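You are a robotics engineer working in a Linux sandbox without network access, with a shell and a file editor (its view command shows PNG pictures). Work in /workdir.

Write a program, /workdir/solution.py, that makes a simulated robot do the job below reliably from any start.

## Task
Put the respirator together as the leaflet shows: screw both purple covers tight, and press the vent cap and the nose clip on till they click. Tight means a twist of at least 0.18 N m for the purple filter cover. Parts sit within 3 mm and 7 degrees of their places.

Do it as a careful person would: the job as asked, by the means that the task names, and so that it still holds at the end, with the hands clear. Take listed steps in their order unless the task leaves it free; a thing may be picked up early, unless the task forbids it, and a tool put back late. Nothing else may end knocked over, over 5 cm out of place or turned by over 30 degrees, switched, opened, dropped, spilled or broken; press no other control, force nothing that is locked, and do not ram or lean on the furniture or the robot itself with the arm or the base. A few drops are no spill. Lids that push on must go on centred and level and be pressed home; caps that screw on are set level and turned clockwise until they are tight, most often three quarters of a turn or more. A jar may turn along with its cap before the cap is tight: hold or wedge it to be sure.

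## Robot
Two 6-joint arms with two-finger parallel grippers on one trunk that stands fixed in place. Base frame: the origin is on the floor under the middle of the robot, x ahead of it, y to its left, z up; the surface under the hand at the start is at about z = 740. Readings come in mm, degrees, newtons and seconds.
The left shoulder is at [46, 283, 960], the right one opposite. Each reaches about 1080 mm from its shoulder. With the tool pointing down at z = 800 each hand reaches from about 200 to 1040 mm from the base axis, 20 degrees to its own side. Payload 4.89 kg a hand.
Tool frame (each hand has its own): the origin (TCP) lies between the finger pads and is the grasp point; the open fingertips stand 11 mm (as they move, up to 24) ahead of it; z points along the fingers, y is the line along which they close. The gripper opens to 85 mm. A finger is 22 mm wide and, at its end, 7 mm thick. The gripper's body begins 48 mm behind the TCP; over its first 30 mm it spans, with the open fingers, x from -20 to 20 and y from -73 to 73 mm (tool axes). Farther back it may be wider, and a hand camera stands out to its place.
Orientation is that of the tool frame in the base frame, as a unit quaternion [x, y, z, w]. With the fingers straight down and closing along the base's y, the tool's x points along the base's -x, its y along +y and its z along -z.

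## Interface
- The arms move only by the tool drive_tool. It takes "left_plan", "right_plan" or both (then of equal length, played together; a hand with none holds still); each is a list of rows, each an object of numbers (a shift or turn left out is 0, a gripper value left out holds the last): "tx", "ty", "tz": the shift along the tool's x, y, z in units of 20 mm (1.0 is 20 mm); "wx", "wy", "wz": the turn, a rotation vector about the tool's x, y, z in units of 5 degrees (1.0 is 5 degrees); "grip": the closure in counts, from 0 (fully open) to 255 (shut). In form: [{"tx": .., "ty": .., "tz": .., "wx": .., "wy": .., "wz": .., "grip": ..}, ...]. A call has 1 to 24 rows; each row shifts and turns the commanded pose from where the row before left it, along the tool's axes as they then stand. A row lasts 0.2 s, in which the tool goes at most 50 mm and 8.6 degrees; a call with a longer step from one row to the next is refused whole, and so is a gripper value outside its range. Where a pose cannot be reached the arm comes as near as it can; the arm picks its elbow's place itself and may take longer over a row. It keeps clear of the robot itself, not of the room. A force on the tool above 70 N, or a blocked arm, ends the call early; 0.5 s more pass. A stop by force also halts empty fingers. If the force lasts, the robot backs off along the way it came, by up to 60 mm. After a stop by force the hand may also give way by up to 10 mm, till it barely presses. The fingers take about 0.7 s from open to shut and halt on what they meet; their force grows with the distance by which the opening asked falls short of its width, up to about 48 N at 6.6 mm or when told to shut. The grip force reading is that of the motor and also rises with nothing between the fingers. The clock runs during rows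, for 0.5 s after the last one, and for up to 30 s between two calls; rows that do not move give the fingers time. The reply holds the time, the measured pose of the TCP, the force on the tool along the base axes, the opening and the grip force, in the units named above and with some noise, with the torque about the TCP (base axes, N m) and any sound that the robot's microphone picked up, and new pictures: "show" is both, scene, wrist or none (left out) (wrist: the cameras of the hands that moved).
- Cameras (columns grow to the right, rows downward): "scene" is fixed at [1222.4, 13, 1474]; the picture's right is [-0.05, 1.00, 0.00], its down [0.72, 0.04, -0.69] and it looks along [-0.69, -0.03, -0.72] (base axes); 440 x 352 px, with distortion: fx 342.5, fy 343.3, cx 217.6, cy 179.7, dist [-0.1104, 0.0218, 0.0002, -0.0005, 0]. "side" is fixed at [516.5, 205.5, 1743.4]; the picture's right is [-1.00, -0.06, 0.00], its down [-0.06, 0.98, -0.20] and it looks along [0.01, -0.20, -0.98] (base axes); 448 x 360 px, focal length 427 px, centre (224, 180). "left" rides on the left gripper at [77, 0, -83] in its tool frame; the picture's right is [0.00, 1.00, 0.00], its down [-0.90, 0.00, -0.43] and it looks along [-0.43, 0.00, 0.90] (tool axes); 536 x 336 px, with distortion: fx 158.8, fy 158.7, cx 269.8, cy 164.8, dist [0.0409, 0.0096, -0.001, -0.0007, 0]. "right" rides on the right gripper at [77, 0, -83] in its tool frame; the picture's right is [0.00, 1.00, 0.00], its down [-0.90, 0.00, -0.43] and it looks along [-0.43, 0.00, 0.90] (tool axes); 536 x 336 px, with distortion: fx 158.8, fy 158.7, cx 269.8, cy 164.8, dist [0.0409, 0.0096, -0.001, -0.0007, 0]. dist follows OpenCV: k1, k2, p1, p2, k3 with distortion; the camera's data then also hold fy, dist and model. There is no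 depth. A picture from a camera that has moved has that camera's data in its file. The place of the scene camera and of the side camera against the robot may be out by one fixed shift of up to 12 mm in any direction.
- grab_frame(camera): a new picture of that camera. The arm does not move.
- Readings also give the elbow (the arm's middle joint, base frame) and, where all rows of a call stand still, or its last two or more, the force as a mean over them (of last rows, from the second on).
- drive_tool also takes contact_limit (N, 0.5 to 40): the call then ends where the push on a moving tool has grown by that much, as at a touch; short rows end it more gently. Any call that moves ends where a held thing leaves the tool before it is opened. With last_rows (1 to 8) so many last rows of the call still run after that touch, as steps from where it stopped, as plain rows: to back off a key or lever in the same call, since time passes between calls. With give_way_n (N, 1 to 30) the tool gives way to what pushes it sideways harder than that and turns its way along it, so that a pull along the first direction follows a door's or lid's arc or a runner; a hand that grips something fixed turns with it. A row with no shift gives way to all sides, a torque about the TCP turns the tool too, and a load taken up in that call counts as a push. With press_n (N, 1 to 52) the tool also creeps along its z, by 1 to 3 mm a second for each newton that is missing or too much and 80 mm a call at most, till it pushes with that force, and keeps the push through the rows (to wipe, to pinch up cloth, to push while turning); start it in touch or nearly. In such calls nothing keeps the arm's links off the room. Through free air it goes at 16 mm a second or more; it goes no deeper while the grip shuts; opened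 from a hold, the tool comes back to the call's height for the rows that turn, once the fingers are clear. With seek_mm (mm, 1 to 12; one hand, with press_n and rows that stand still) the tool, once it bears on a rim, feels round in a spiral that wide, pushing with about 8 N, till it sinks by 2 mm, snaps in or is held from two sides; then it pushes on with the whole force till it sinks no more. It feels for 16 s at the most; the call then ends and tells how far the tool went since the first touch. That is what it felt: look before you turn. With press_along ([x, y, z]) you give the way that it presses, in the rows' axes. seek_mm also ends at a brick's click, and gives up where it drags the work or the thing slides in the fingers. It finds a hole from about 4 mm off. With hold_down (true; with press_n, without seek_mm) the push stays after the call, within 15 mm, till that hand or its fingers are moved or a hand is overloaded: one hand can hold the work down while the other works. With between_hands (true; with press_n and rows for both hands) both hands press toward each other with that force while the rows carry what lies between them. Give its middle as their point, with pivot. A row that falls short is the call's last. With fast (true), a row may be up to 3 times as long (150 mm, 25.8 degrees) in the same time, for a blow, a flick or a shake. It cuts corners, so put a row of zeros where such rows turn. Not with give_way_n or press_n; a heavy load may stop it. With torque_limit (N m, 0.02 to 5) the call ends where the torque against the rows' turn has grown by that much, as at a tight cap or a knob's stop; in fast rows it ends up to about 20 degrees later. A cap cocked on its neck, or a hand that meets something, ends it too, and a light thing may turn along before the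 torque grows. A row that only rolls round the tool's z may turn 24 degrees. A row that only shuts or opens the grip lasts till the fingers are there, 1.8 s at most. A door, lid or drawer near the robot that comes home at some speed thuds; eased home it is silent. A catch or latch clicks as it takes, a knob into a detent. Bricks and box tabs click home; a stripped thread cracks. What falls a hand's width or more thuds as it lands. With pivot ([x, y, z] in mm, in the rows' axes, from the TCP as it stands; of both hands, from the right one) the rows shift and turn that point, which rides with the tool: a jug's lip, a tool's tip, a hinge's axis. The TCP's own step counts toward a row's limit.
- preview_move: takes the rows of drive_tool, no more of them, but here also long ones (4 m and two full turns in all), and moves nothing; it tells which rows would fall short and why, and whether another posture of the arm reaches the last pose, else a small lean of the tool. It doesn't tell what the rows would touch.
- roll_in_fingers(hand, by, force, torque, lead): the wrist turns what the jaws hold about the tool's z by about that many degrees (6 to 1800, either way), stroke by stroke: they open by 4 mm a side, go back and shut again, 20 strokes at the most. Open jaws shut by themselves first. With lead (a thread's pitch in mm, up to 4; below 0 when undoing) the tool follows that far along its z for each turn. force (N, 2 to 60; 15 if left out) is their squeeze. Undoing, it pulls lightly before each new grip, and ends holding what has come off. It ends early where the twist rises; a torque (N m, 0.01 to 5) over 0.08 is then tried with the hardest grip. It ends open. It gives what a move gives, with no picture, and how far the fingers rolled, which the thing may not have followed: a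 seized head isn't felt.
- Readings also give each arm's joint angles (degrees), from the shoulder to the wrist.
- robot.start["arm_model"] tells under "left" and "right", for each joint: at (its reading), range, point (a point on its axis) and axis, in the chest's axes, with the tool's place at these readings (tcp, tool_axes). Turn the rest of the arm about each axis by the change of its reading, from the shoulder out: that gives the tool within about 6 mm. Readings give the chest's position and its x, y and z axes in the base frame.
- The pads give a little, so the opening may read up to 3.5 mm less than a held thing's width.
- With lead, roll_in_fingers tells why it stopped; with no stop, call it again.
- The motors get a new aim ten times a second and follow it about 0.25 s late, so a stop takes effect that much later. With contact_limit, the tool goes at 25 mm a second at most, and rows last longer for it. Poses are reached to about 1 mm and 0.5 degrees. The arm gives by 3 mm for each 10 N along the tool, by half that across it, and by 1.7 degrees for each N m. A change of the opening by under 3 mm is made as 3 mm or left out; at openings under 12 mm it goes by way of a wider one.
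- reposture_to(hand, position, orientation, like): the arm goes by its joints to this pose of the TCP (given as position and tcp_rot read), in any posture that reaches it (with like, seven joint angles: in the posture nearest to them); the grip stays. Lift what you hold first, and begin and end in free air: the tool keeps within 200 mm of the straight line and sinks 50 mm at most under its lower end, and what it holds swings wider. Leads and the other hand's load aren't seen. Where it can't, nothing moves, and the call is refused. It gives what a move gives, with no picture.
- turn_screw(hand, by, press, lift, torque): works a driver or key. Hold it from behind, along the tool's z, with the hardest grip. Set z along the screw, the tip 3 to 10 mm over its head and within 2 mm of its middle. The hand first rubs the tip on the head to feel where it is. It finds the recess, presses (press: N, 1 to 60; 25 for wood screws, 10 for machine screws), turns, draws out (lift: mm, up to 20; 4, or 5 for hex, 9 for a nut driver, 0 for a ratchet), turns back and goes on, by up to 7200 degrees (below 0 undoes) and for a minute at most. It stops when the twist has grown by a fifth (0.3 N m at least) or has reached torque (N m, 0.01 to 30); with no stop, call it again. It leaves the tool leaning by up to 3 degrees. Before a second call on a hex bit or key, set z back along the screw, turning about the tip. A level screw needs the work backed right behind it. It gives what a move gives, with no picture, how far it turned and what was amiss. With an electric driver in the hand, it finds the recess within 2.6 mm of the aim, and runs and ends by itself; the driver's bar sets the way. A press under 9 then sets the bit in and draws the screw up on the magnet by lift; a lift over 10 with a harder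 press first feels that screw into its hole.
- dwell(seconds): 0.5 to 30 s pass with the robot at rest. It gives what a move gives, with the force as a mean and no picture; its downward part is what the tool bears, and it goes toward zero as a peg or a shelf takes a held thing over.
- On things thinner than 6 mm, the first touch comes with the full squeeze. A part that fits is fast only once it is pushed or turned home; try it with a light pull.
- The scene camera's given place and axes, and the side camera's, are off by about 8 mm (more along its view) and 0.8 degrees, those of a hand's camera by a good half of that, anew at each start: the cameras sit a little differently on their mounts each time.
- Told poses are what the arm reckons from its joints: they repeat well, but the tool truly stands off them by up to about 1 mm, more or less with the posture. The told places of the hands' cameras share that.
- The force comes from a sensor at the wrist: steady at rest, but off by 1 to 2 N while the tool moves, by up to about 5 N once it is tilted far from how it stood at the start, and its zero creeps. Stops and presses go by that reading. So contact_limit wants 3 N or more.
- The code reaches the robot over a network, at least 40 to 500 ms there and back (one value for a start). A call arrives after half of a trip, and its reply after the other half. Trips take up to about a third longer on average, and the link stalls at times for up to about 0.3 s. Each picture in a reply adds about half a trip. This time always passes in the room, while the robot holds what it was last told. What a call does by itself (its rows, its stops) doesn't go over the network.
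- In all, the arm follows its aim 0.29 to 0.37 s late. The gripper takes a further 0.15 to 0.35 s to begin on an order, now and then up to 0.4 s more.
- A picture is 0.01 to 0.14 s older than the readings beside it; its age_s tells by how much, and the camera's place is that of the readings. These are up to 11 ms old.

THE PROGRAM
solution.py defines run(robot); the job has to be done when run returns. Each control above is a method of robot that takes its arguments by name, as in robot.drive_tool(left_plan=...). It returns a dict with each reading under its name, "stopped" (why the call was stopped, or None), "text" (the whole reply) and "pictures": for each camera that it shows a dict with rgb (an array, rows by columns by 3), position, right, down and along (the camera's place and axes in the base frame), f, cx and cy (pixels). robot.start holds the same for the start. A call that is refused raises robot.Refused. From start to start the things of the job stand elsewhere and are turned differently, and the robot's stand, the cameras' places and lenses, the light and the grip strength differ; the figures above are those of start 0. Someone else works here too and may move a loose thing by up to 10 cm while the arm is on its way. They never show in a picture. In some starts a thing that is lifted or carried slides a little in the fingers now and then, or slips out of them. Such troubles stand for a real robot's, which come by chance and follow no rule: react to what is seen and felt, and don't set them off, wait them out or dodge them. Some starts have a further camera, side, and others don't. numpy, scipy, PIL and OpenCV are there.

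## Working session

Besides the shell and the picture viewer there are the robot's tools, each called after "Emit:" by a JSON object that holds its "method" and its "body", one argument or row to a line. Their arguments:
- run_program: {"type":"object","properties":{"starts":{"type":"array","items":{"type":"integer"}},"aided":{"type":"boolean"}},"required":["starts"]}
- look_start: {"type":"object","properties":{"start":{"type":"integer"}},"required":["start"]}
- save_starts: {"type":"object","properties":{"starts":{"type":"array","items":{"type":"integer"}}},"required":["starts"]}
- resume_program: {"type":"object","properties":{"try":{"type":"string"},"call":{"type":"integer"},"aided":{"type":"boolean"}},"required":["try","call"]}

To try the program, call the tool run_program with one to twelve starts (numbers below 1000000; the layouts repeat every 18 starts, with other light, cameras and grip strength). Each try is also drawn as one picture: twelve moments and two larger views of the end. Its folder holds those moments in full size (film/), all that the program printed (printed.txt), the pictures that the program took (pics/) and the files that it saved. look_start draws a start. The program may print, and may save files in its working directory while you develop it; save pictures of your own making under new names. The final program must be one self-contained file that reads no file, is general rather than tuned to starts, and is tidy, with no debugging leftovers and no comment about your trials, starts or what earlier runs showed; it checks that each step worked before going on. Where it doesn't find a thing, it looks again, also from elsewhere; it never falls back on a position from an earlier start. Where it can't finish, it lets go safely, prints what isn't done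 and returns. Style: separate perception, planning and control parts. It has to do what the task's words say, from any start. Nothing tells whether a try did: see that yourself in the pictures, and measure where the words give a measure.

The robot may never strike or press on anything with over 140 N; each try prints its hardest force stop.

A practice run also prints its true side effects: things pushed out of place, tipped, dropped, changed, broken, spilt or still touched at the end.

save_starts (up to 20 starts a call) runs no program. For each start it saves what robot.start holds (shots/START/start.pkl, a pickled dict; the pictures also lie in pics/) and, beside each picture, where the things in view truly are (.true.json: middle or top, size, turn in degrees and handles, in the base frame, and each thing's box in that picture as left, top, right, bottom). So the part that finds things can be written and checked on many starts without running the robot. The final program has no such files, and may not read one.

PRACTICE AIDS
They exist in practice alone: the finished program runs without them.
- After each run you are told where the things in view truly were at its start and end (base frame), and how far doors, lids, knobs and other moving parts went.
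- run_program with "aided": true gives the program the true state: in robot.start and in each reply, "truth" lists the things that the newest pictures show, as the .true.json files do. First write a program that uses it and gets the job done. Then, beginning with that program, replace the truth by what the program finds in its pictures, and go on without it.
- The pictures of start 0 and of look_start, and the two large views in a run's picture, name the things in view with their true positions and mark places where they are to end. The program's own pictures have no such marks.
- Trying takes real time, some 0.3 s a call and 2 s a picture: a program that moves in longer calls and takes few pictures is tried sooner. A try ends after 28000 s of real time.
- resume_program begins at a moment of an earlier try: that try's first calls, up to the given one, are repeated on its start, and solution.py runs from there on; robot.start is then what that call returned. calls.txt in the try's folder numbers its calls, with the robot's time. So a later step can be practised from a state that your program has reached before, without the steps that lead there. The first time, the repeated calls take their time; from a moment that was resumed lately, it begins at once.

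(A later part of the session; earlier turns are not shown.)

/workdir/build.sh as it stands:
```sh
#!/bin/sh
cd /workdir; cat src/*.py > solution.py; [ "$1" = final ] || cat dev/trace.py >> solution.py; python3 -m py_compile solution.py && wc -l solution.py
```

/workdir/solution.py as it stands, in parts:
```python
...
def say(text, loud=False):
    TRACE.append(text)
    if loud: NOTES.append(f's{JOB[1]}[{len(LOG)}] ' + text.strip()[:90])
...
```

Emit:
{"method": "run_program", "body": {
  "starts": [1009,1011,70,71,72,73],
  "aided": true
}}

```text
start 1009: the program ran to its end; ended at 666 s after 405 calls; force stops 0; side effects: none; picture: runs/035_start1009/film.png
truly, at the start (base frame, mm): respirator mask middle [783.0, -42.0, 789.0], turned -115.0 degrees; blue valve disc middle [895.0, 31.0, 754.0], turned -107.0 degrees; blue valve disc middle [454.0, -58.0, 751.0], turned 72.0 degrees; blue valve disc middle [438.0, -153.0, 754.0], turned -154.0 degrees; orange sealing ring middle [755.0, 136.0, 759.0], turned -135.0 degrees; grey filter cartridge middle [639.0, -165.0, 762.0], turned -119.0 degrees; white filter disc middle [851.0, 175.0, 759.0], turned -135.0 degrees; orange sealing ring middle [543.0, -76.0, 759.0], turned -135.0 degrees; grey filter cartridge middle [710.0, -229.0, 762.0], turned 120.0 degrees; white filter disc middle [504.0, -172.0, 759.0], turned -135.0 degrees; purple filter cover middle [890.0, 259.0, 769.0], turned 175.0 degrees; purple filter cover middle [550.0, -320.0, 769.0], turned 10.0 degrees; silver vent cap middle [1018.0, 54.0, 759.0], turned -17.0 degrees; yellow nose clip middle [651.0, 47.0, 755.0], turned -62.0 degrees; teal project board middle [716.0, -37.0, 748.0], turned -135.0 degrees
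truly, at the end (base frame, mm): respirator mask middle [783.0, -42.0, 789.0], turned -115.0 degrees; blue valve disc middle [895.0, 31.0, 754.0], turned -107.0 degrees; blue valve disc middle [454.0, -58.0, 751.0], turned 72.0 degrees; blue valve disc middle [438.0, -153.0, 754.0], turned -154.0 degrees; orange sealing ring middle [802.0, -1.0, 819.0], turned -99.0 degrees; grey filter cartridge middle [764.0, -83.0, 835.0], turned -118.0 degrees; white filter disc middle [763.0, -83.0, 848.0], turned -93.0 degrees; orange sealing ring middle [764.0, -83.0, 819.0], turned -152.0 degrees; grey filter cartridge middle [803.0, 0.0, 835.0], turned 115.0 degrees; white filter disc middle [802.0, 0.0, 848.0], turned -120.0 degrees; purple filter cover middle [890.0, 259.0, 769.0], turned 175.0 degrees; purple filter cover middle [550.0, -320.0, 769.0], turned 10.0 degrees; silver vent cap middle [1018.0, 54.0, 759.0], turned -17.0 degrees; yellow nose clip middle [651.0, 47.0, 755.0], turned -62.0 degrees
last step 5 cpu 41 pics 81 | s0[32] DROP sealing ring off 0 | s0[32] !attempt: Lost dropped | s0[35] tried seat, fast True | s2[47] DROP filter cartridge off 0 | s2[47] !attempt: Lost dropped | s2[50] tried seat, fast True | s4[62] DROP filter disc off 8 | s4[62] !attempt: Lost dropped | s4[63] inspect [ 2.8 -5.9] | s4[65] * 491.5 [] the held thing left the tool; the commanded pose is now the  at [765.4, -88.8,  | s4[65] tried seat, fast True | s5[72] DROP filter disc off 5 | s5[72] !attempt: Lost dropped | s5[73] inspect [4.6 1.1] | s5[75] tried seat, fast False

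start 1011: the program ran to its end; ended at 581 s after 389 calls; force stops 0; side effects: none; picture: runs/035_start1011/film.png
truly, at the start (base frame, mm): respirator mask middle [681.0, -2.0, 789.0], turned -135.0 degrees; blue valve disc middle [602.0, 202.0, 754.0], turned 89.0 degrees; blue valve disc middle [709.0, 303.0, 754.0], turned -68.0 degrees; blue valve disc middle [774.0, 153.0, 754.0], turned -158.0 degrees; orange sealing ring middle [684.0, 206.0, 759.0], turned -135.0 degrees; grey filter cartridge middle [905.0, 102.0, 762.0], turned 41.0 degrees; white filter disc middle [780.0, 245.0, 759.0], turned -135.0 degrees; orange sealing ring middle [472.0, -6.0, 759.0], turned -135.0 degrees; grey filter cartridge middle [616.0, -156.0, 762.0], turned 8.0 degrees; white filter disc middle [433.0, -101.0, 759.0], turned -135.0 degrees; purple filter cover middle [886.0, 237.0, 769.0], turned 104.0 degrees; purple filter cover middle [469.0, -219.0, 769.0], turned -54.0 degrees; silver vent cap middle [790.0, 336.0, 759.0], turned -93.0 degrees; yellow nose clip middle [378.0, -121.0, 755.0], turned -23.0 degrees; teal project board middle [646.0, 33.0, 748.0], turned -135.0 degrees; leaflet middle [908.0, -134.0, 873.0], turned -127.0 degrees
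truly, at the end (base frame, mm): respirator mask middle [681.0, -2.0, 789.0], turned -135.0 degrees; blue valve disc middle [602.0, 202.0, 754.0], turned 89.0 degrees; blue valve disc middle [709.0, 303.0, 754.0], turned -68.0 degrees; blue valve disc middle [774.0, 153.0, 754.0], turned -158.0 degrees; orange sealing ring middle [713.0, 30.0, 819.0], turned -138.0 degrees; grey filter cartridge middle [714.0, 31.0, 835.0], turned 46.0 degrees; white filter disc middle [648.0, -34.0, 848.0], turned -143.0 degrees; orange sealing ring middle [649.0, -34.0, 819.0], turned -130.0 degrees; grey filter cartridge middle [649.0, -34.0, 835.0], turned 10.0 degrees; white filter disc middle [713.0, 30.0, 848.0], turned -130.0 degrees; purple filter cover middle [886.0, 237.0, 769.0], turned 104.0 degrees; purple filter cover middle [469.0, -219.0, 769.0], turned -54.0 degrees; silver vent cap middle [790.0, 336.0, 759.0], turned -93.0 degrees; yellow nose clip middle [378.0, -121.0, 755.0], turned -23.0 degrees
last step 5 cpu 38 pics 80 | s0[32] DROP sealing ring off 0 | s0[32] !attempt: Lost dropped | s0[35] tried seat, fast True | s2[47] DROP filter cartridge off 0 | s2[47] !attempt: Lost dropped | s2[50] tried seat, fast True | s4[62] DROP filter disc off 0 | s4[62] !attempt: Lost dropped | s4[65] tried seat, fast True | s5[72] DROP filter disc off 5 | s5[72] !attempt: Lost dropped | s5[73] inspect [1.8 4.9] | s5[75] tried seat, fast False

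start 70: the program ran to its end; ended at 654 s after 428 calls; force stops 0; side effects: none; picture: runs/035_start70/film.png
truly, at the start (base frame, mm): respirator mask middle [716.0, -108.0, 789.0], turned -135.0 degrees; blue valve disc middle [696.0, 48.0, 754.0], turned -135.0 degrees; blue valve disc middle [534.0, -227.0, 754.0], turned -47.0 degrees; blue valve disc middle [631.0, -13.0, 754.0], turned -65.0 degrees; orange sealing ring middle [720.0, 100.0, 759.0], turned -135.0 degrees; grey filter cartridge middle [791.0, 30.0, 762.0], turned -135.0 degrees; white filter disc middle [815.0, 139.0, 759.0], turned -135.0 degrees; orange sealing ring middle [508.0, -112.0, 759.0], turned -135.0 degrees; grey filter cartridge middle [572.0, -299.0, 762.0], turned 47.0 degrees; white filter disc middle [469.0, -207.0, 759.0], turned -135.0 degrees; purple filter cover middle [984.0, 52.0, 769.0], turned -90.0 degrees; purple filter cover middle [394.0, -151.0, 769.0], turned 50.0 degrees; silver vent cap middle [594.0, -157.0, 759.0], turned 6.0 degrees; yellow nose clip middle [617.0, -237.0, 755.0], turned 168.0 degrees; teal project board middle [681.0, -73.0, 748.0], turned -135.0 degrees; leaflet middle [932.0, -259.0, 873.0], turned -130.0 degrees
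truly, at the end (base frame, mm): respirator mask middle [716.0, -109.0, 789.0], turned -135.0 degrees; blue valve disc middle [696.0, 48.0, 754.0], turned -135.0 degrees; blue valve disc middle [534.0, -227.0, 754.0], turned -47.0 degrees; blue valve disc middle [631.0, -13.0, 754.0], turned -64.0 degrees; orange sealing ring middle [748.0, -76.0, 819.0], turned -125.0 degrees; grey filter cartridge middle [684.0, -142.0, 835.0], turned -138.0 degrees; white filter disc middle [684.0, -142.0, 848.0], turned -132.0 degrees; orange sealing ring middle [684.0, -141.0, 819.0], turned -141.0 degrees; grey filter cartridge middle [748.0, -76.0, 835.0], turned 42.0 degrees; white filter disc middle [748.0, -76.0, 848.0], turned -128.0 degrees; purple filter cover middle [984.0, 52.0, 769.0], turned -90.0 degrees; purple filter cover middle [394.0, -151.0, 769.0], turned 50.0 degrees; silver vent cap middle [594.0, -157.0, 759.0], turned 6.0 degrees; yellow nose clip middle [617.0, -237.0, 755.0], turned 168.0 degrees
last step 5 cpu 40 pics 84 | s0[32] DROP sealing ring off 0 | s0[32] !attempt: Lost dropped | s0[35] tried seat, fast True | s2[47] DROP filter cartridge off 0 | s2[47] !attempt: Lost dropped | s2[50] tried seat, fast True | s4[62] DROP filter disc off 12 | s4[62] !attempt: Lost dropped | s4[63] inspect [ -3.3 -11.2] | s4[65] tried seat, fast False | s5[76] DROP filter disc off 12 | s5[76] !attempt: Lost dropped | s5[77] inspect [ -1.6 -11.9] | s5[79] tried seat, fast False

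start 71: the program ran to its end; ended at 674 s after 399 calls; force stops 1, the hardest at 84 N; side effects: none; picture: runs/035_start71/film.png
truly, at the start (base frame, mm): respirator mask middle [752.0, -2.0, 789.0], turned -135.0 degrees; blue valve disc middle [649.0, 127.0, 754.0], turned 143.0 degrees; blue valve disc middle [576.0, -168.0, 754.0], turned -60.0 degrees; blue valve disc middle [502.0, -184.0, 754.0], turned 103.0 degrees; orange sealing ring middle [755.0, 206.0, 759.0], turned -135.0 degrees; grey filter cartridge middle [875.0, 342.0, 762.0], turned -163.0 degrees; white filter disc middle [851.0, 245.0, 759.0], turned -135.0 degrees; orange sealing ring middle [543.0, -6.0, 759.0], turned -135.0 degrees; grey filter cartridge middle [629.0, -120.0, 762.0], turned -158.0 degrees; white filter disc middle [504.0, -101.0, 759.0], turned -135.0 degrees; purple filter cover middle [945.0, 112.0, 769.0], turned -158.0 degrees; purple filter cover middle [548.0, -252.0, 769.0], turned -46.0 degrees; silver vent cap middle [840.0, 123.0, 759.0], turned -68.0 degrees; yellow nose clip middle [436.0, -127.0, 755.0], turned -90.0 degrees; leaflet middle [880.0, -240.0, 873.0], turned -139.0 degrees
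truly, at the end (base frame, mm): respirator mask middle [752.0, -2.0, 789.0], turned -135.0 degrees; blue valve disc middle [649.0, 127.0, 754.0], turned 143.0 degrees; blue valve disc middle [576.0, -168.0, 754.0], turned -60.0 degrees; blue valve disc middle [502.0, -184.0, 754.0], turned 103.0 degrees; orange sealing ring middle [784.0, 29.0, 819.0], turned -132.0 degrees; grey filter cartridge middle [719.0, -34.0, 835.0], turned -156.0 degrees; white filter disc middle [784.0, 30.0, 848.0], turned -140.0 degrees; orange sealing ring middle [720.0, -35.0, 819.0], turned -137.0 degrees; grey filter cartridge middle [785.0, 30.0, 835.0], turned -157.0 degrees; white filter disc middle [719.0, -35.0, 848.0], turned -135.0 degrees; purple filter cover middle [945.0, 112.0, 769.0], turned -158.0 degrees; purple filter cover middle [548.0, -252.0, 769.0], turned -46.0 degrees; silver vent cap middle [840.0, 123.0, 759.0], turned -68.0 degrees; yellow nose clip middle [436.0, -127.0, 755.0], turned -90.0 degrees
truly, parts that move: brown kit box inner wall turns from 90 (shut) to 0 (open) degrees: -0 at the start, -0 to -0 on the way, -0 at the end
last step 5 cpu 40 pics 84 | s0[32] DROP sealing ring off 0 | s0[32] !attempt: Lost dropped | s0[35] tried seat, fast True | s2[45] !pick: Failed the filter cartridge is not where it was seen | s2[49] DROP filter cartridge off 0 | s2[49] !attempt: Lost dropped | s2[52] tried seat, fast True | s4[66] DROP filter disc off 0 | s4[66] !attempt: Lost dropped | s4[69] tried seat, fast True | s5[76] DROP filter disc off 5 | s5[76] !attempt: Lost dropped | s5[77] inspect [-4.3 -0.2] | s5[79] tried seat, fast False

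start 72: the program ran to its end; ended at 591 s after 362 calls; force stops 0; side effects: none; picture: runs/035_start72/film.png
truly, at the start (base frame, mm): respirator mask middle [643.0, -133.0, 789.0], turned 138.0 degrees; blue valve disc middle [897.0, 109.0, 754.0], turned 109.0 degrees; blue valve disc middle [504.0, 35.0, 754.0], turned 28.0 degrees; blue valve disc middle [712.0, -4.0, 754.0], turned -107.0 degrees; orange sealing ring middle [649.0, 100.0, 759.0], turned -135.0 degrees; grey filter cartridge middle [806.0, 201.0, 762.0], turned -36.0 degrees; white filter disc middle [745.0, 139.0, 759.0], turned -135.0 degrees; orange sealing ring middle [437.0, -112.0, 759.0], turned -135.0 degrees; grey filter cartridge middle [340.0, -170.0, 762.0], turned 132.0 degrees; white filter disc middle [398.0, -207.0, 759.0], turned -135.0 degrees; purple filter cover middle [813.0, 6.0, 769.0], turned 67.0 degrees; purple filter cover middle [489.0, -278.0, 769.0], turned -147.0 degrees; silver vent cap middle [773.0, -73.0, 759.0], turned 140.0 degrees; yellow nose clip middle [426.0, -339.0, 755.0], turned 155.0 degrees; leaflet middle [770.0, -317.0, 873.0], turned -133.0 degrees; teal project board middle [610.0, -73.0, 748.0], turned -135.0 degrees
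truly, at the end (base frame, mm): respirator mask middle [644.0, -133.0, 789.0], turned 138.0 degrees; blue valve disc middle [897.0, 109.0, 754.0], turned 109.0 degrees; blue valve disc middle [504.0, 35.0, 754.0], turned 28.0 degrees; blue valve disc middle [712.0, -4.0, 754.0], turned -107.0 degrees; orange sealing ring middle [679.0, -164.0, 819.0], turned -132.0 degrees; grey filter cartridge middle [610.0, -103.0, 835.0], turned -40.0 degrees; white filter disc middle [610.0, -104.0, 849.0], turned -140.0 degrees; orange sealing ring middle [610.0, -102.0, 820.0], turned -133.0 degrees; grey filter cartridge middle [678.0, -163.0, 835.0], turned 130.0 degrees; white filter disc middle [677.0, -163.0, 848.0], turned -124.0 degrees; purple filter cover middle [813.0, 6.0, 769.0], turned 67.0 degrees; purple filter cover middle [489.0, -278.0, 769.0], turned -147.0 degrees; silver vent cap middle [773.0, -73.0, 759.0], turned 140.0 degrees; yellow nose clip middle [426.0, -339.0, 755.0], turned 155.0 degrees
last step 5 cpu 38 pics 76 | s0[32] DROP sealing ring off 0 | s0[32] !attempt: Lost dropped | s0[35] tried seat, fast True | s2[47] DROP filter cartridge off 0 | s2[47] !attempt: Lost dropped | s2[50] tried seat, fast True | s4[62] DROP filter disc off 5 | s4[62] !attempt: Lost dropped | s4[63] inspect [4.6 2.4] | s4[65] * 497.7 [] the held thing left the tool; the commanded pose is now the  at [614.2, -99.1,  | s4[65] tried seat, fast True | s5[72] DROP filter disc off 0 | s5[72] !attempt: Lost dropped | s5[75] tried seat, fast True

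start 73: the program ran to its end; ended at 561 s after 391 calls; force stops 0; side effects: none; picture: runs/035_start73/film.png
truly, at the start (base frame, mm): respirator mask middle [783.0, -42.0, 789.0], turned -115.0 degrees; blue valve disc middle [895.0, 31.0, 754.0], turned -107.0 degrees; blue valve disc middle [454.0, -58.0, 751.0], turned 72.0 degrees; blue valve disc middle [438.0, -153.0, 754.0], turned -154.0 degrees; orange sealing ring middle [755.0, 136.0, 759.0], turned -135.0 degrees; grey filter cartridge middle [639.0, -165.0, 762.0], turned -119.0 degrees; white filter disc middle [851.0, 175.0, 759.0], turned -135.0 degrees; orange sealing ring middle [543.0, -76.0, 759.0], turned -135.0 degrees; grey filter cartridge middle [710.0, -229.0, 762.0], turned 120.0 degrees; white filter disc middle [504.0, -172.0, 759.0], turned -135.0 degrees; purple filter cover middle [890.0, 259.0, 769.0], turned 175.0 degrees; purple filter cover middle [550.0, -320.0, 769.0], turned 10.0 degrees; silver vent cap middle [1018.0, 54.0, 759.0], turned -17.0 degrees; yellow nose clip middle [651.0, 47.0, 755.0], turned -62.0 degrees; teal project board middle [716.0, -37.0, 748.0], turned -135.0 degrees
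truly, at the end (base frame, mm): respirator mask middle [783.0, -43.0, 789.0], turned -115.0 degrees; blue valve disc middle [895.0, 31.0, 754.0], turned -107.0 degrees; blue valve disc middle [454.0, -58.0, 751.0], turned 72.0 degrees; blue valve disc middle [438.0, -153.0, 754.0], turned -153.0 degrees; orange sealing ring middle [764.0, -86.0, 819.0], turned -93.0 degrees; grey filter cartridge middle [764.0, -84.0, 835.0], turned -117.0 degrees; white filter disc middle [802.0, 0.0, 848.0], turned -93.0 degrees; orange sealing ring middle [802.0, 0.0, 819.0], turned -129.0 degrees; grey filter cartridge middle [802.0, -1.0, 835.0], turned 126.0 degrees; white filter disc middle [763.0, -85.0, 848.0], turned -180.0 degrees; purple filter cover middle [890.0, 259.0, 769.0], turned 175.0 degrees; purple filter cover middle [550.0, -320.0, 769.0], turned 10.0 degrees; silver vent cap middle [1018.0, 54.0, 759.0], turned -17.0 degrees; yellow nose clip middle [651.0, 47.0, 755.0], turned -62.0 degrees
last step 5 cpu 39 pics 82 | s0[32] DROP sealing ring off 0 | s0[32] !attempt: Lost dropped | s0[35] tried seat, fast True | s2[47] DROP filter cartridge off 0 | s2[47] !attempt: Lost dropped | s2[50] tried seat, fast True | s4[62] DROP filter disc off 12 | s4[62] !attempt: Lost dropped | s4[63] inspect [12.4 -4. ] | s4[65] * 443.1 ['heard: thud'] the held thing left the tool; the commanded pose is now the at [63 | s4[65] !lay_down: Lost the part left the fingers | s4[67] inspect None | s4[67] tried seat, fast False | s5[78] DROP filter disc off 0 | s5[78] !attempt: Lost dropped | s5[81] tried seat, fast True
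```

```bash
cd /workdir; grep -n -B6 -A5 "passed its limit\|70 N" runs/035_start71/trace.txt | cut -c1-190; grep -n -A6 "not where it was" runs/035_start71/trace.txt | cut -c1-190; grep -h -A4 "pick filter disc" runs/035_start7[0-3]/trace.txt | grep -A3 "hold \[.* 1[67]\." | head -40 | cut -c1-150
```

```text
22-  !attempt: Lost dropped
23-inspect [0. 0.]
24-   aim [718.6 -34.6 853.6 180.1  -0.   -0. ]
25-   proud 0.0 clicked False
26-      feel True [ 0.2  0.3 -6. ] F [0.8 0.4 0.8]
27-   tried seat, fast True
28:     * 387.1 [] the force on the tool passed its limit at 84 N (the readings at [718.8, -35.2, 869.0]
29-   proud 0.3 clicked True
30-inspect [0. 0.]
31-[59] t=443 pick filter cartridge right at [571.1 -69.  830.5  44.9   0.   -0.1] hold [-0.5  0.  31.7  0.   0.   0. ] w=51.7 g=17.3
32-   aim [784.2  30.  853.2  45.   -0.   -0. ]
33-      feel True [ 0.4 -0.4  2. ] F [0.  0.7 1. ]
18:  !pick: Failed the filter cartridge is not where it was seen
19-[47] t=330 pick filter cartridge left at [874.3 341.8 831.  174.5  -0.3   0.1] hold [ 0.1  0.  32.   0.   0.   0. ] w=51.7 g=16.8
20-   aim [718.5 -34.7 853.5 180.1  -0.   -0. ]
21-DROP filter cartridge off 0
22-  !attempt: Lost dropped
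23-inspect [0. 0.]
24-   aim [718.6 -34.6 853.6 180.1  -0.   -0. ]
[74] t=556 pick filter disc right at [ 467.8 -208.   825.   285.     0.1    0.1] hold [-0.2  0.  17.5  0.   0.   0. ] w=45.4 g=18.0
   aim [747.3 -76.4 866.  285.3  -0.   -0. ]
DROP filter disc off 12
  !attempt: Lost dropped
--
[64] t=492 pick filter disc right at [ 504.5 -101.3  824.4   44.9   -0.     0.1] hold [ 0.2  0.  17.5  0.   0.   0. ] w=46.1 g=17.1
   aim [719.5 -34.7 866.   45.   -0.   -0. ]
DROP filter disc off 0
  !attempt: Lost dropped
--
[74] t=562 pick filter disc left at [850.2 245.4 824.4 184.9  -0.   -0. ] hold [-0.5  0.  17.4  0.   0.   0. ] w=45.5 g=20.2
   aim [783.9  30.7 865.9 180.1  -0.   -0. ]
DROP filter disc off 5
  !attempt: Lost dropped
--
[70] t=550 pick filter disc right at [ 398.5 -207.3  824.9  285.    -0.1   -0.1] hold [ 0.2  0.  17.8  0.   0.   0. ] w=45.6 g=16.5
   aim [ 677.9 -163.8  866.3  288.    -0.    -0. ]
DROP filter disc off 0
  !attempt: Lost dropped
--
[60] t=404 pick filter disc right at [ 503.9 -172.3  824.7   55.1    0.1    0.3] hold [-0.2  0.  17.7  0.   0.   0. ] w=45.2 g=18.6
   aim [762.9 -85.2 866.2  50.6  -0.   -0. ]
DROP filter disc off 12
  !attempt: Lost dropped
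--
[76] t=525 pick filter disc left at [850.  174.4 824.4 185.2   0.2   0.1] hold [ 0.4  0.  17.1  0.   0.   0. ] w=45.6 g=18.6
   aim [800.9  -1.2 865.6 230.4  -0.   -0. ]
DROP filter disc off 0
  !attempt: Lost dropped
```

```bash
cd /workdir && awk '$2>368 && $2<395' runs/035_start71/calls.txt | tr '\n' ';'; echo; grep -l "passed its limit" runs/0[23]*/trace.txt | while read f; do echo "== $f"; grep -B2 -A2 "\* .*passed its limit" $f | cut -c1-140; done | head -90
```

```text
217 369.5 s drive_tool;218 370.8 s drive_tool;219 372.5 s drive_tool;220 374.2 s drive_tool;221 375.8 s drive_tool;222 376.9 s drive_tool;223 378.4 s drive_tool;224 380.3 s drive_tool;225 382.1 s drive_tool;226 385.5 s drive_tool;227 387.1 s drive_tool;228 388.8 s drive_tool;229 390.8 s drive_tool;230 392.1 s dwell;231 392.4 s grab_frame;
== runs/024_start53/trace.txt
[35] t=218 pick valve disc right at [ 577.  -168.1  824.8  175.1   -0.    -0. ] hold [-1.1  0.  26.3  0.   0.   0. ] w=12.0 g=19.2
   aim [785.6  29.8 839.3 180.1  -0.   -0. ]
     * 230.4 [] the force on the tool passed its limit at 70 N (the readin at [785.7, 30.6, 846.9]
      feel True [0.1 0.8 7.6] F [-4.7  0.1  3.8]
      feel True [0.1 0.6 8.1] F [-2.1  0.8  2.2]
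      feel True [-0.3  0.6  8.9] F [-1.8  0.8  0.3]
     * 236.2 [] the force on the tool passed its limit at 70 N (the reading at [785.0, 30.7, 841.2]
      seek [785.   30.7 841.2 179.8   0.1  -0. ] and): the force on the tool passed its limit 
   proud 0.2 clicked False
== runs/024_start56/trace.txt
      feel True [-0.2 -0.8  7.2] F [-0.2 -0.8 -1.2]
      feel True [-0.2 -0.8  7.3] F [-0.7 -0.4 -0.6]
     * 287.3 [] the force on the tool passed its limit at 70 N (the reading at [679.4, -0.7, 843.1]
      seek [679.4  -0.7 843.1 180.2  -0.   -0. ] and): the force on the tool passed its limit 
   proud 0.4 clicked False
== runs/028_start60/trace.txt
[30] t=186 pick valve disc left at [541.5  15.9 825.5 184.9   0.1  -0.1] hold [-0.   0.  26.5  0.   0.   0. ] w=11.6 g=17.3
   aim [751.5 -29.  839.5 185.1  -0.   -0. ]
     * 199.1 [] the force on the tool passed its limit at 70 N (the reading at [751.8, -29.9, 848.0]
      feel True [ 0.3 -0.9  8.5] F [-1.5  1.   2.1]
      feel True [ 0.  -0.8  9.2] F [-0.7  1.   3.6]
--
  !press_home: Failed the arm fell short
   aim [765.3 -97.1 841.7 170.1  -0.   -0. ]
     * 608.2 ['heard: snap'] the force on the tool passed its limit at 74 N (the readings at [767.9, -97.9, 858.2]
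   proud 0.7 clicked True
      feel True [-0.2 -0.7 -5.6] F [-0.9  0.5 -0.4]
--
   aim [751.  -31.6 853.4 215.1  -0.   -0. ]
      feel True [0.8 0.3 4.4] F [-0.7  0.6 -1.4]
     * 681.4 [] the force on the tool passed its limit at 70 N (the readings at [755.9, -28.6, 875.5]
   proud 6.8 clicked False
  !attempt: Failed the filter cartridge stands 7 mm proud
== runs/028_start61/trace.txt
[32] t=177 pick valve disc left at [539.   96.7 825.3 184.9   0.1   0. ] hold [-0.4  0.  25.9  0.   0.   0. ] w=12.3 g=17.4
   aim [645.4 -34.3 838.9 180.1  -0.   -0. ]
     * 188.4 [] the force on the tool passed its limit at 70 N (the reading at [645.6, -35.5, 847.8]
      feel True [ 0.2 -1.2  8.9] F [0.2 0.  1.7]
      feel True [ 0.1 -1.2  9.8] F [-0.6 -0.4  2.4]
== runs/028_start62/trace.txt
[31] t=169 pick valve disc right at [454.3  19.4 795.5 315.8  36.4 -35.3] hold [ 0.2  0.  27.5  0.   0.   0. ] w=12.1 g=21.9
   aim [ 680.9 -146.4  840.5  315.2   -0.    -0. ]
     * 182.6 [] the force on the tool passed its limit at 70 N (the readin at [681.1, -146.7, 847.2]
      feel True [ 0.2 -0.3  6.7] F [ 1.3 -0.1  1.9]
      feel True [-0.1 -0.1  8. ] F [ 0.  -0.2  1.8]
== runs/029_start61/trace.txt
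[30] t=160 pick valve disc left at [538.3  97.9 826.  185.3  -0.   -0. ] hold [ 0.   0.  26.6  0.   0.   0. ] w=12.3 g=17.8
   aim [645.1 -34.4 839.6 180.   -0.   -0. ]
     * 170.6 [] the force on the tool passed its limit at 70 N (the reading at [644.5, -34.6, 847.7]
      feel True [-0.6 -0.2  8.1] F [ 0.3 -0.3  6.4]
      feel True [-0.8  0.1  8.9] F [0.6 0.  4.7]
      feel True [-1.1  0.2  9.4] F [ 0.3 -0.6  3.5]
     * 185.7 [] the force on the tool passed its limit at 70 N (the readings at [644.4, -37.2, 847.3]
      seek [644.4 -37.2 847.3 179.9   0.3   0.3] nd): the force on the tool passed its limit a
  !attempt: Failed the valve disc does not go down on the first cup
--
[43] t=289 pick valve disc left at [812.7 196.8 825.5 334.9  -0.2  -0.1] hold [-0.1  0.  26.3  0.   0.   0. ] w=12.0 g=16.6
   aim [707.5  30.5 839.3   0.1  -0.   -0. ]
     * 311.3 [] the force on the tool passed its limit at 70 N (the reading at [707.7, 29.9, 848.1]
      feel True [ 0.2 -0.6  8.8] F [-0.1  0.6  1. ]
      feel True [-0.1 -0.5  9.7] F [0.4 0.3 3.5]
      feel True [-0.3 -0.5  9.9] F [0.7 0.4 0.9]
     * 318.3 [] the force on the tool passed its limit at 70 N (the readings at [710.6, 29.8, 847.8]
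      seek [710.6  29.8 847.8   0.2  -0.2   0.2] nd): the force on the tool passed its limit a
  !attempt: Failed the valve disc does not go down on the second cup
--
  !attempt: Failed the filter cartridge stands 7 mm proud
   aim [648.2 -34.3 853.6 180.7  -0.   -0. ]
     * 826.8 [] the force on the tool passed its limit at 70 N (the readings at [648.5, -34.1, 868.9]
   proud 0.2 clicked False
      feel True [-0.1 -0.8 -5.9] F [-0.6 -0.7  0. ]
== runs/029_start63/trace.txt
[30] t=170 pick valve disc left at [723.5  11.3 825.2 175.1  -0.1   0. ] hold [ 0.2  0.  26.6  0.   0.   0. ] w=12.0 g=18.0
   aim [ 717.9 -179.5  839.6  255.    -0.    -0. ]
     * 182.8 [] the force on the tool passed its limit at 70 N (the reading at [718.1, -179.7, 847.8]
      feel True [ 0.2 -0.2  8.2] F [-1.  -0.2  2.1]
      feel True [ 0.2 -0.3  9.1] F [ 0.  -0.3  1.4]
--
      feel True [-0.4  0.2  9.4] F [0.1 0.5 2.9]
      feel True [-0.3  0.1  9.6] F [-0.2  0.4  0.6]
     * 241.5 [] the force on the tool passed its limit at 70 N (the readings at [784.5, -108.0, 847.1]
      seek [ 784.5 -108.   847.1  254.7   -0.6   -0. ] nd): the force on the tool passed its limit a
  !attempt: Failed the valve disc does not go down on the second cup
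--
   aim [ 717.2 -172.8  853.7  119.8   -0.    -0. ]
      feel True [ 0.2 -0.7  5.3] F [ 0.4  0.1 -0.1]
     * 739.7 [] the force on the tool passed its limit at 82 N (the reading at [720.0, -177.6, 875.0]
  !press_home: Failed the hand met something on its way
   aim [ 719.5 -176.8  853.6  119.9   -0.    -0. ]
```

```bash
cd /workdir && ./build.sh final && awk 'length>122 {print FNR": "length}' solution.py; grep -c "lies_aside\|development\|say(" solution.py; md5sum solution.py; cp -r src keep/src_036
```

```text
1365 solution.py
0
770df7276efd7e4eb3b9b29ad83b0dee  solution.py
```

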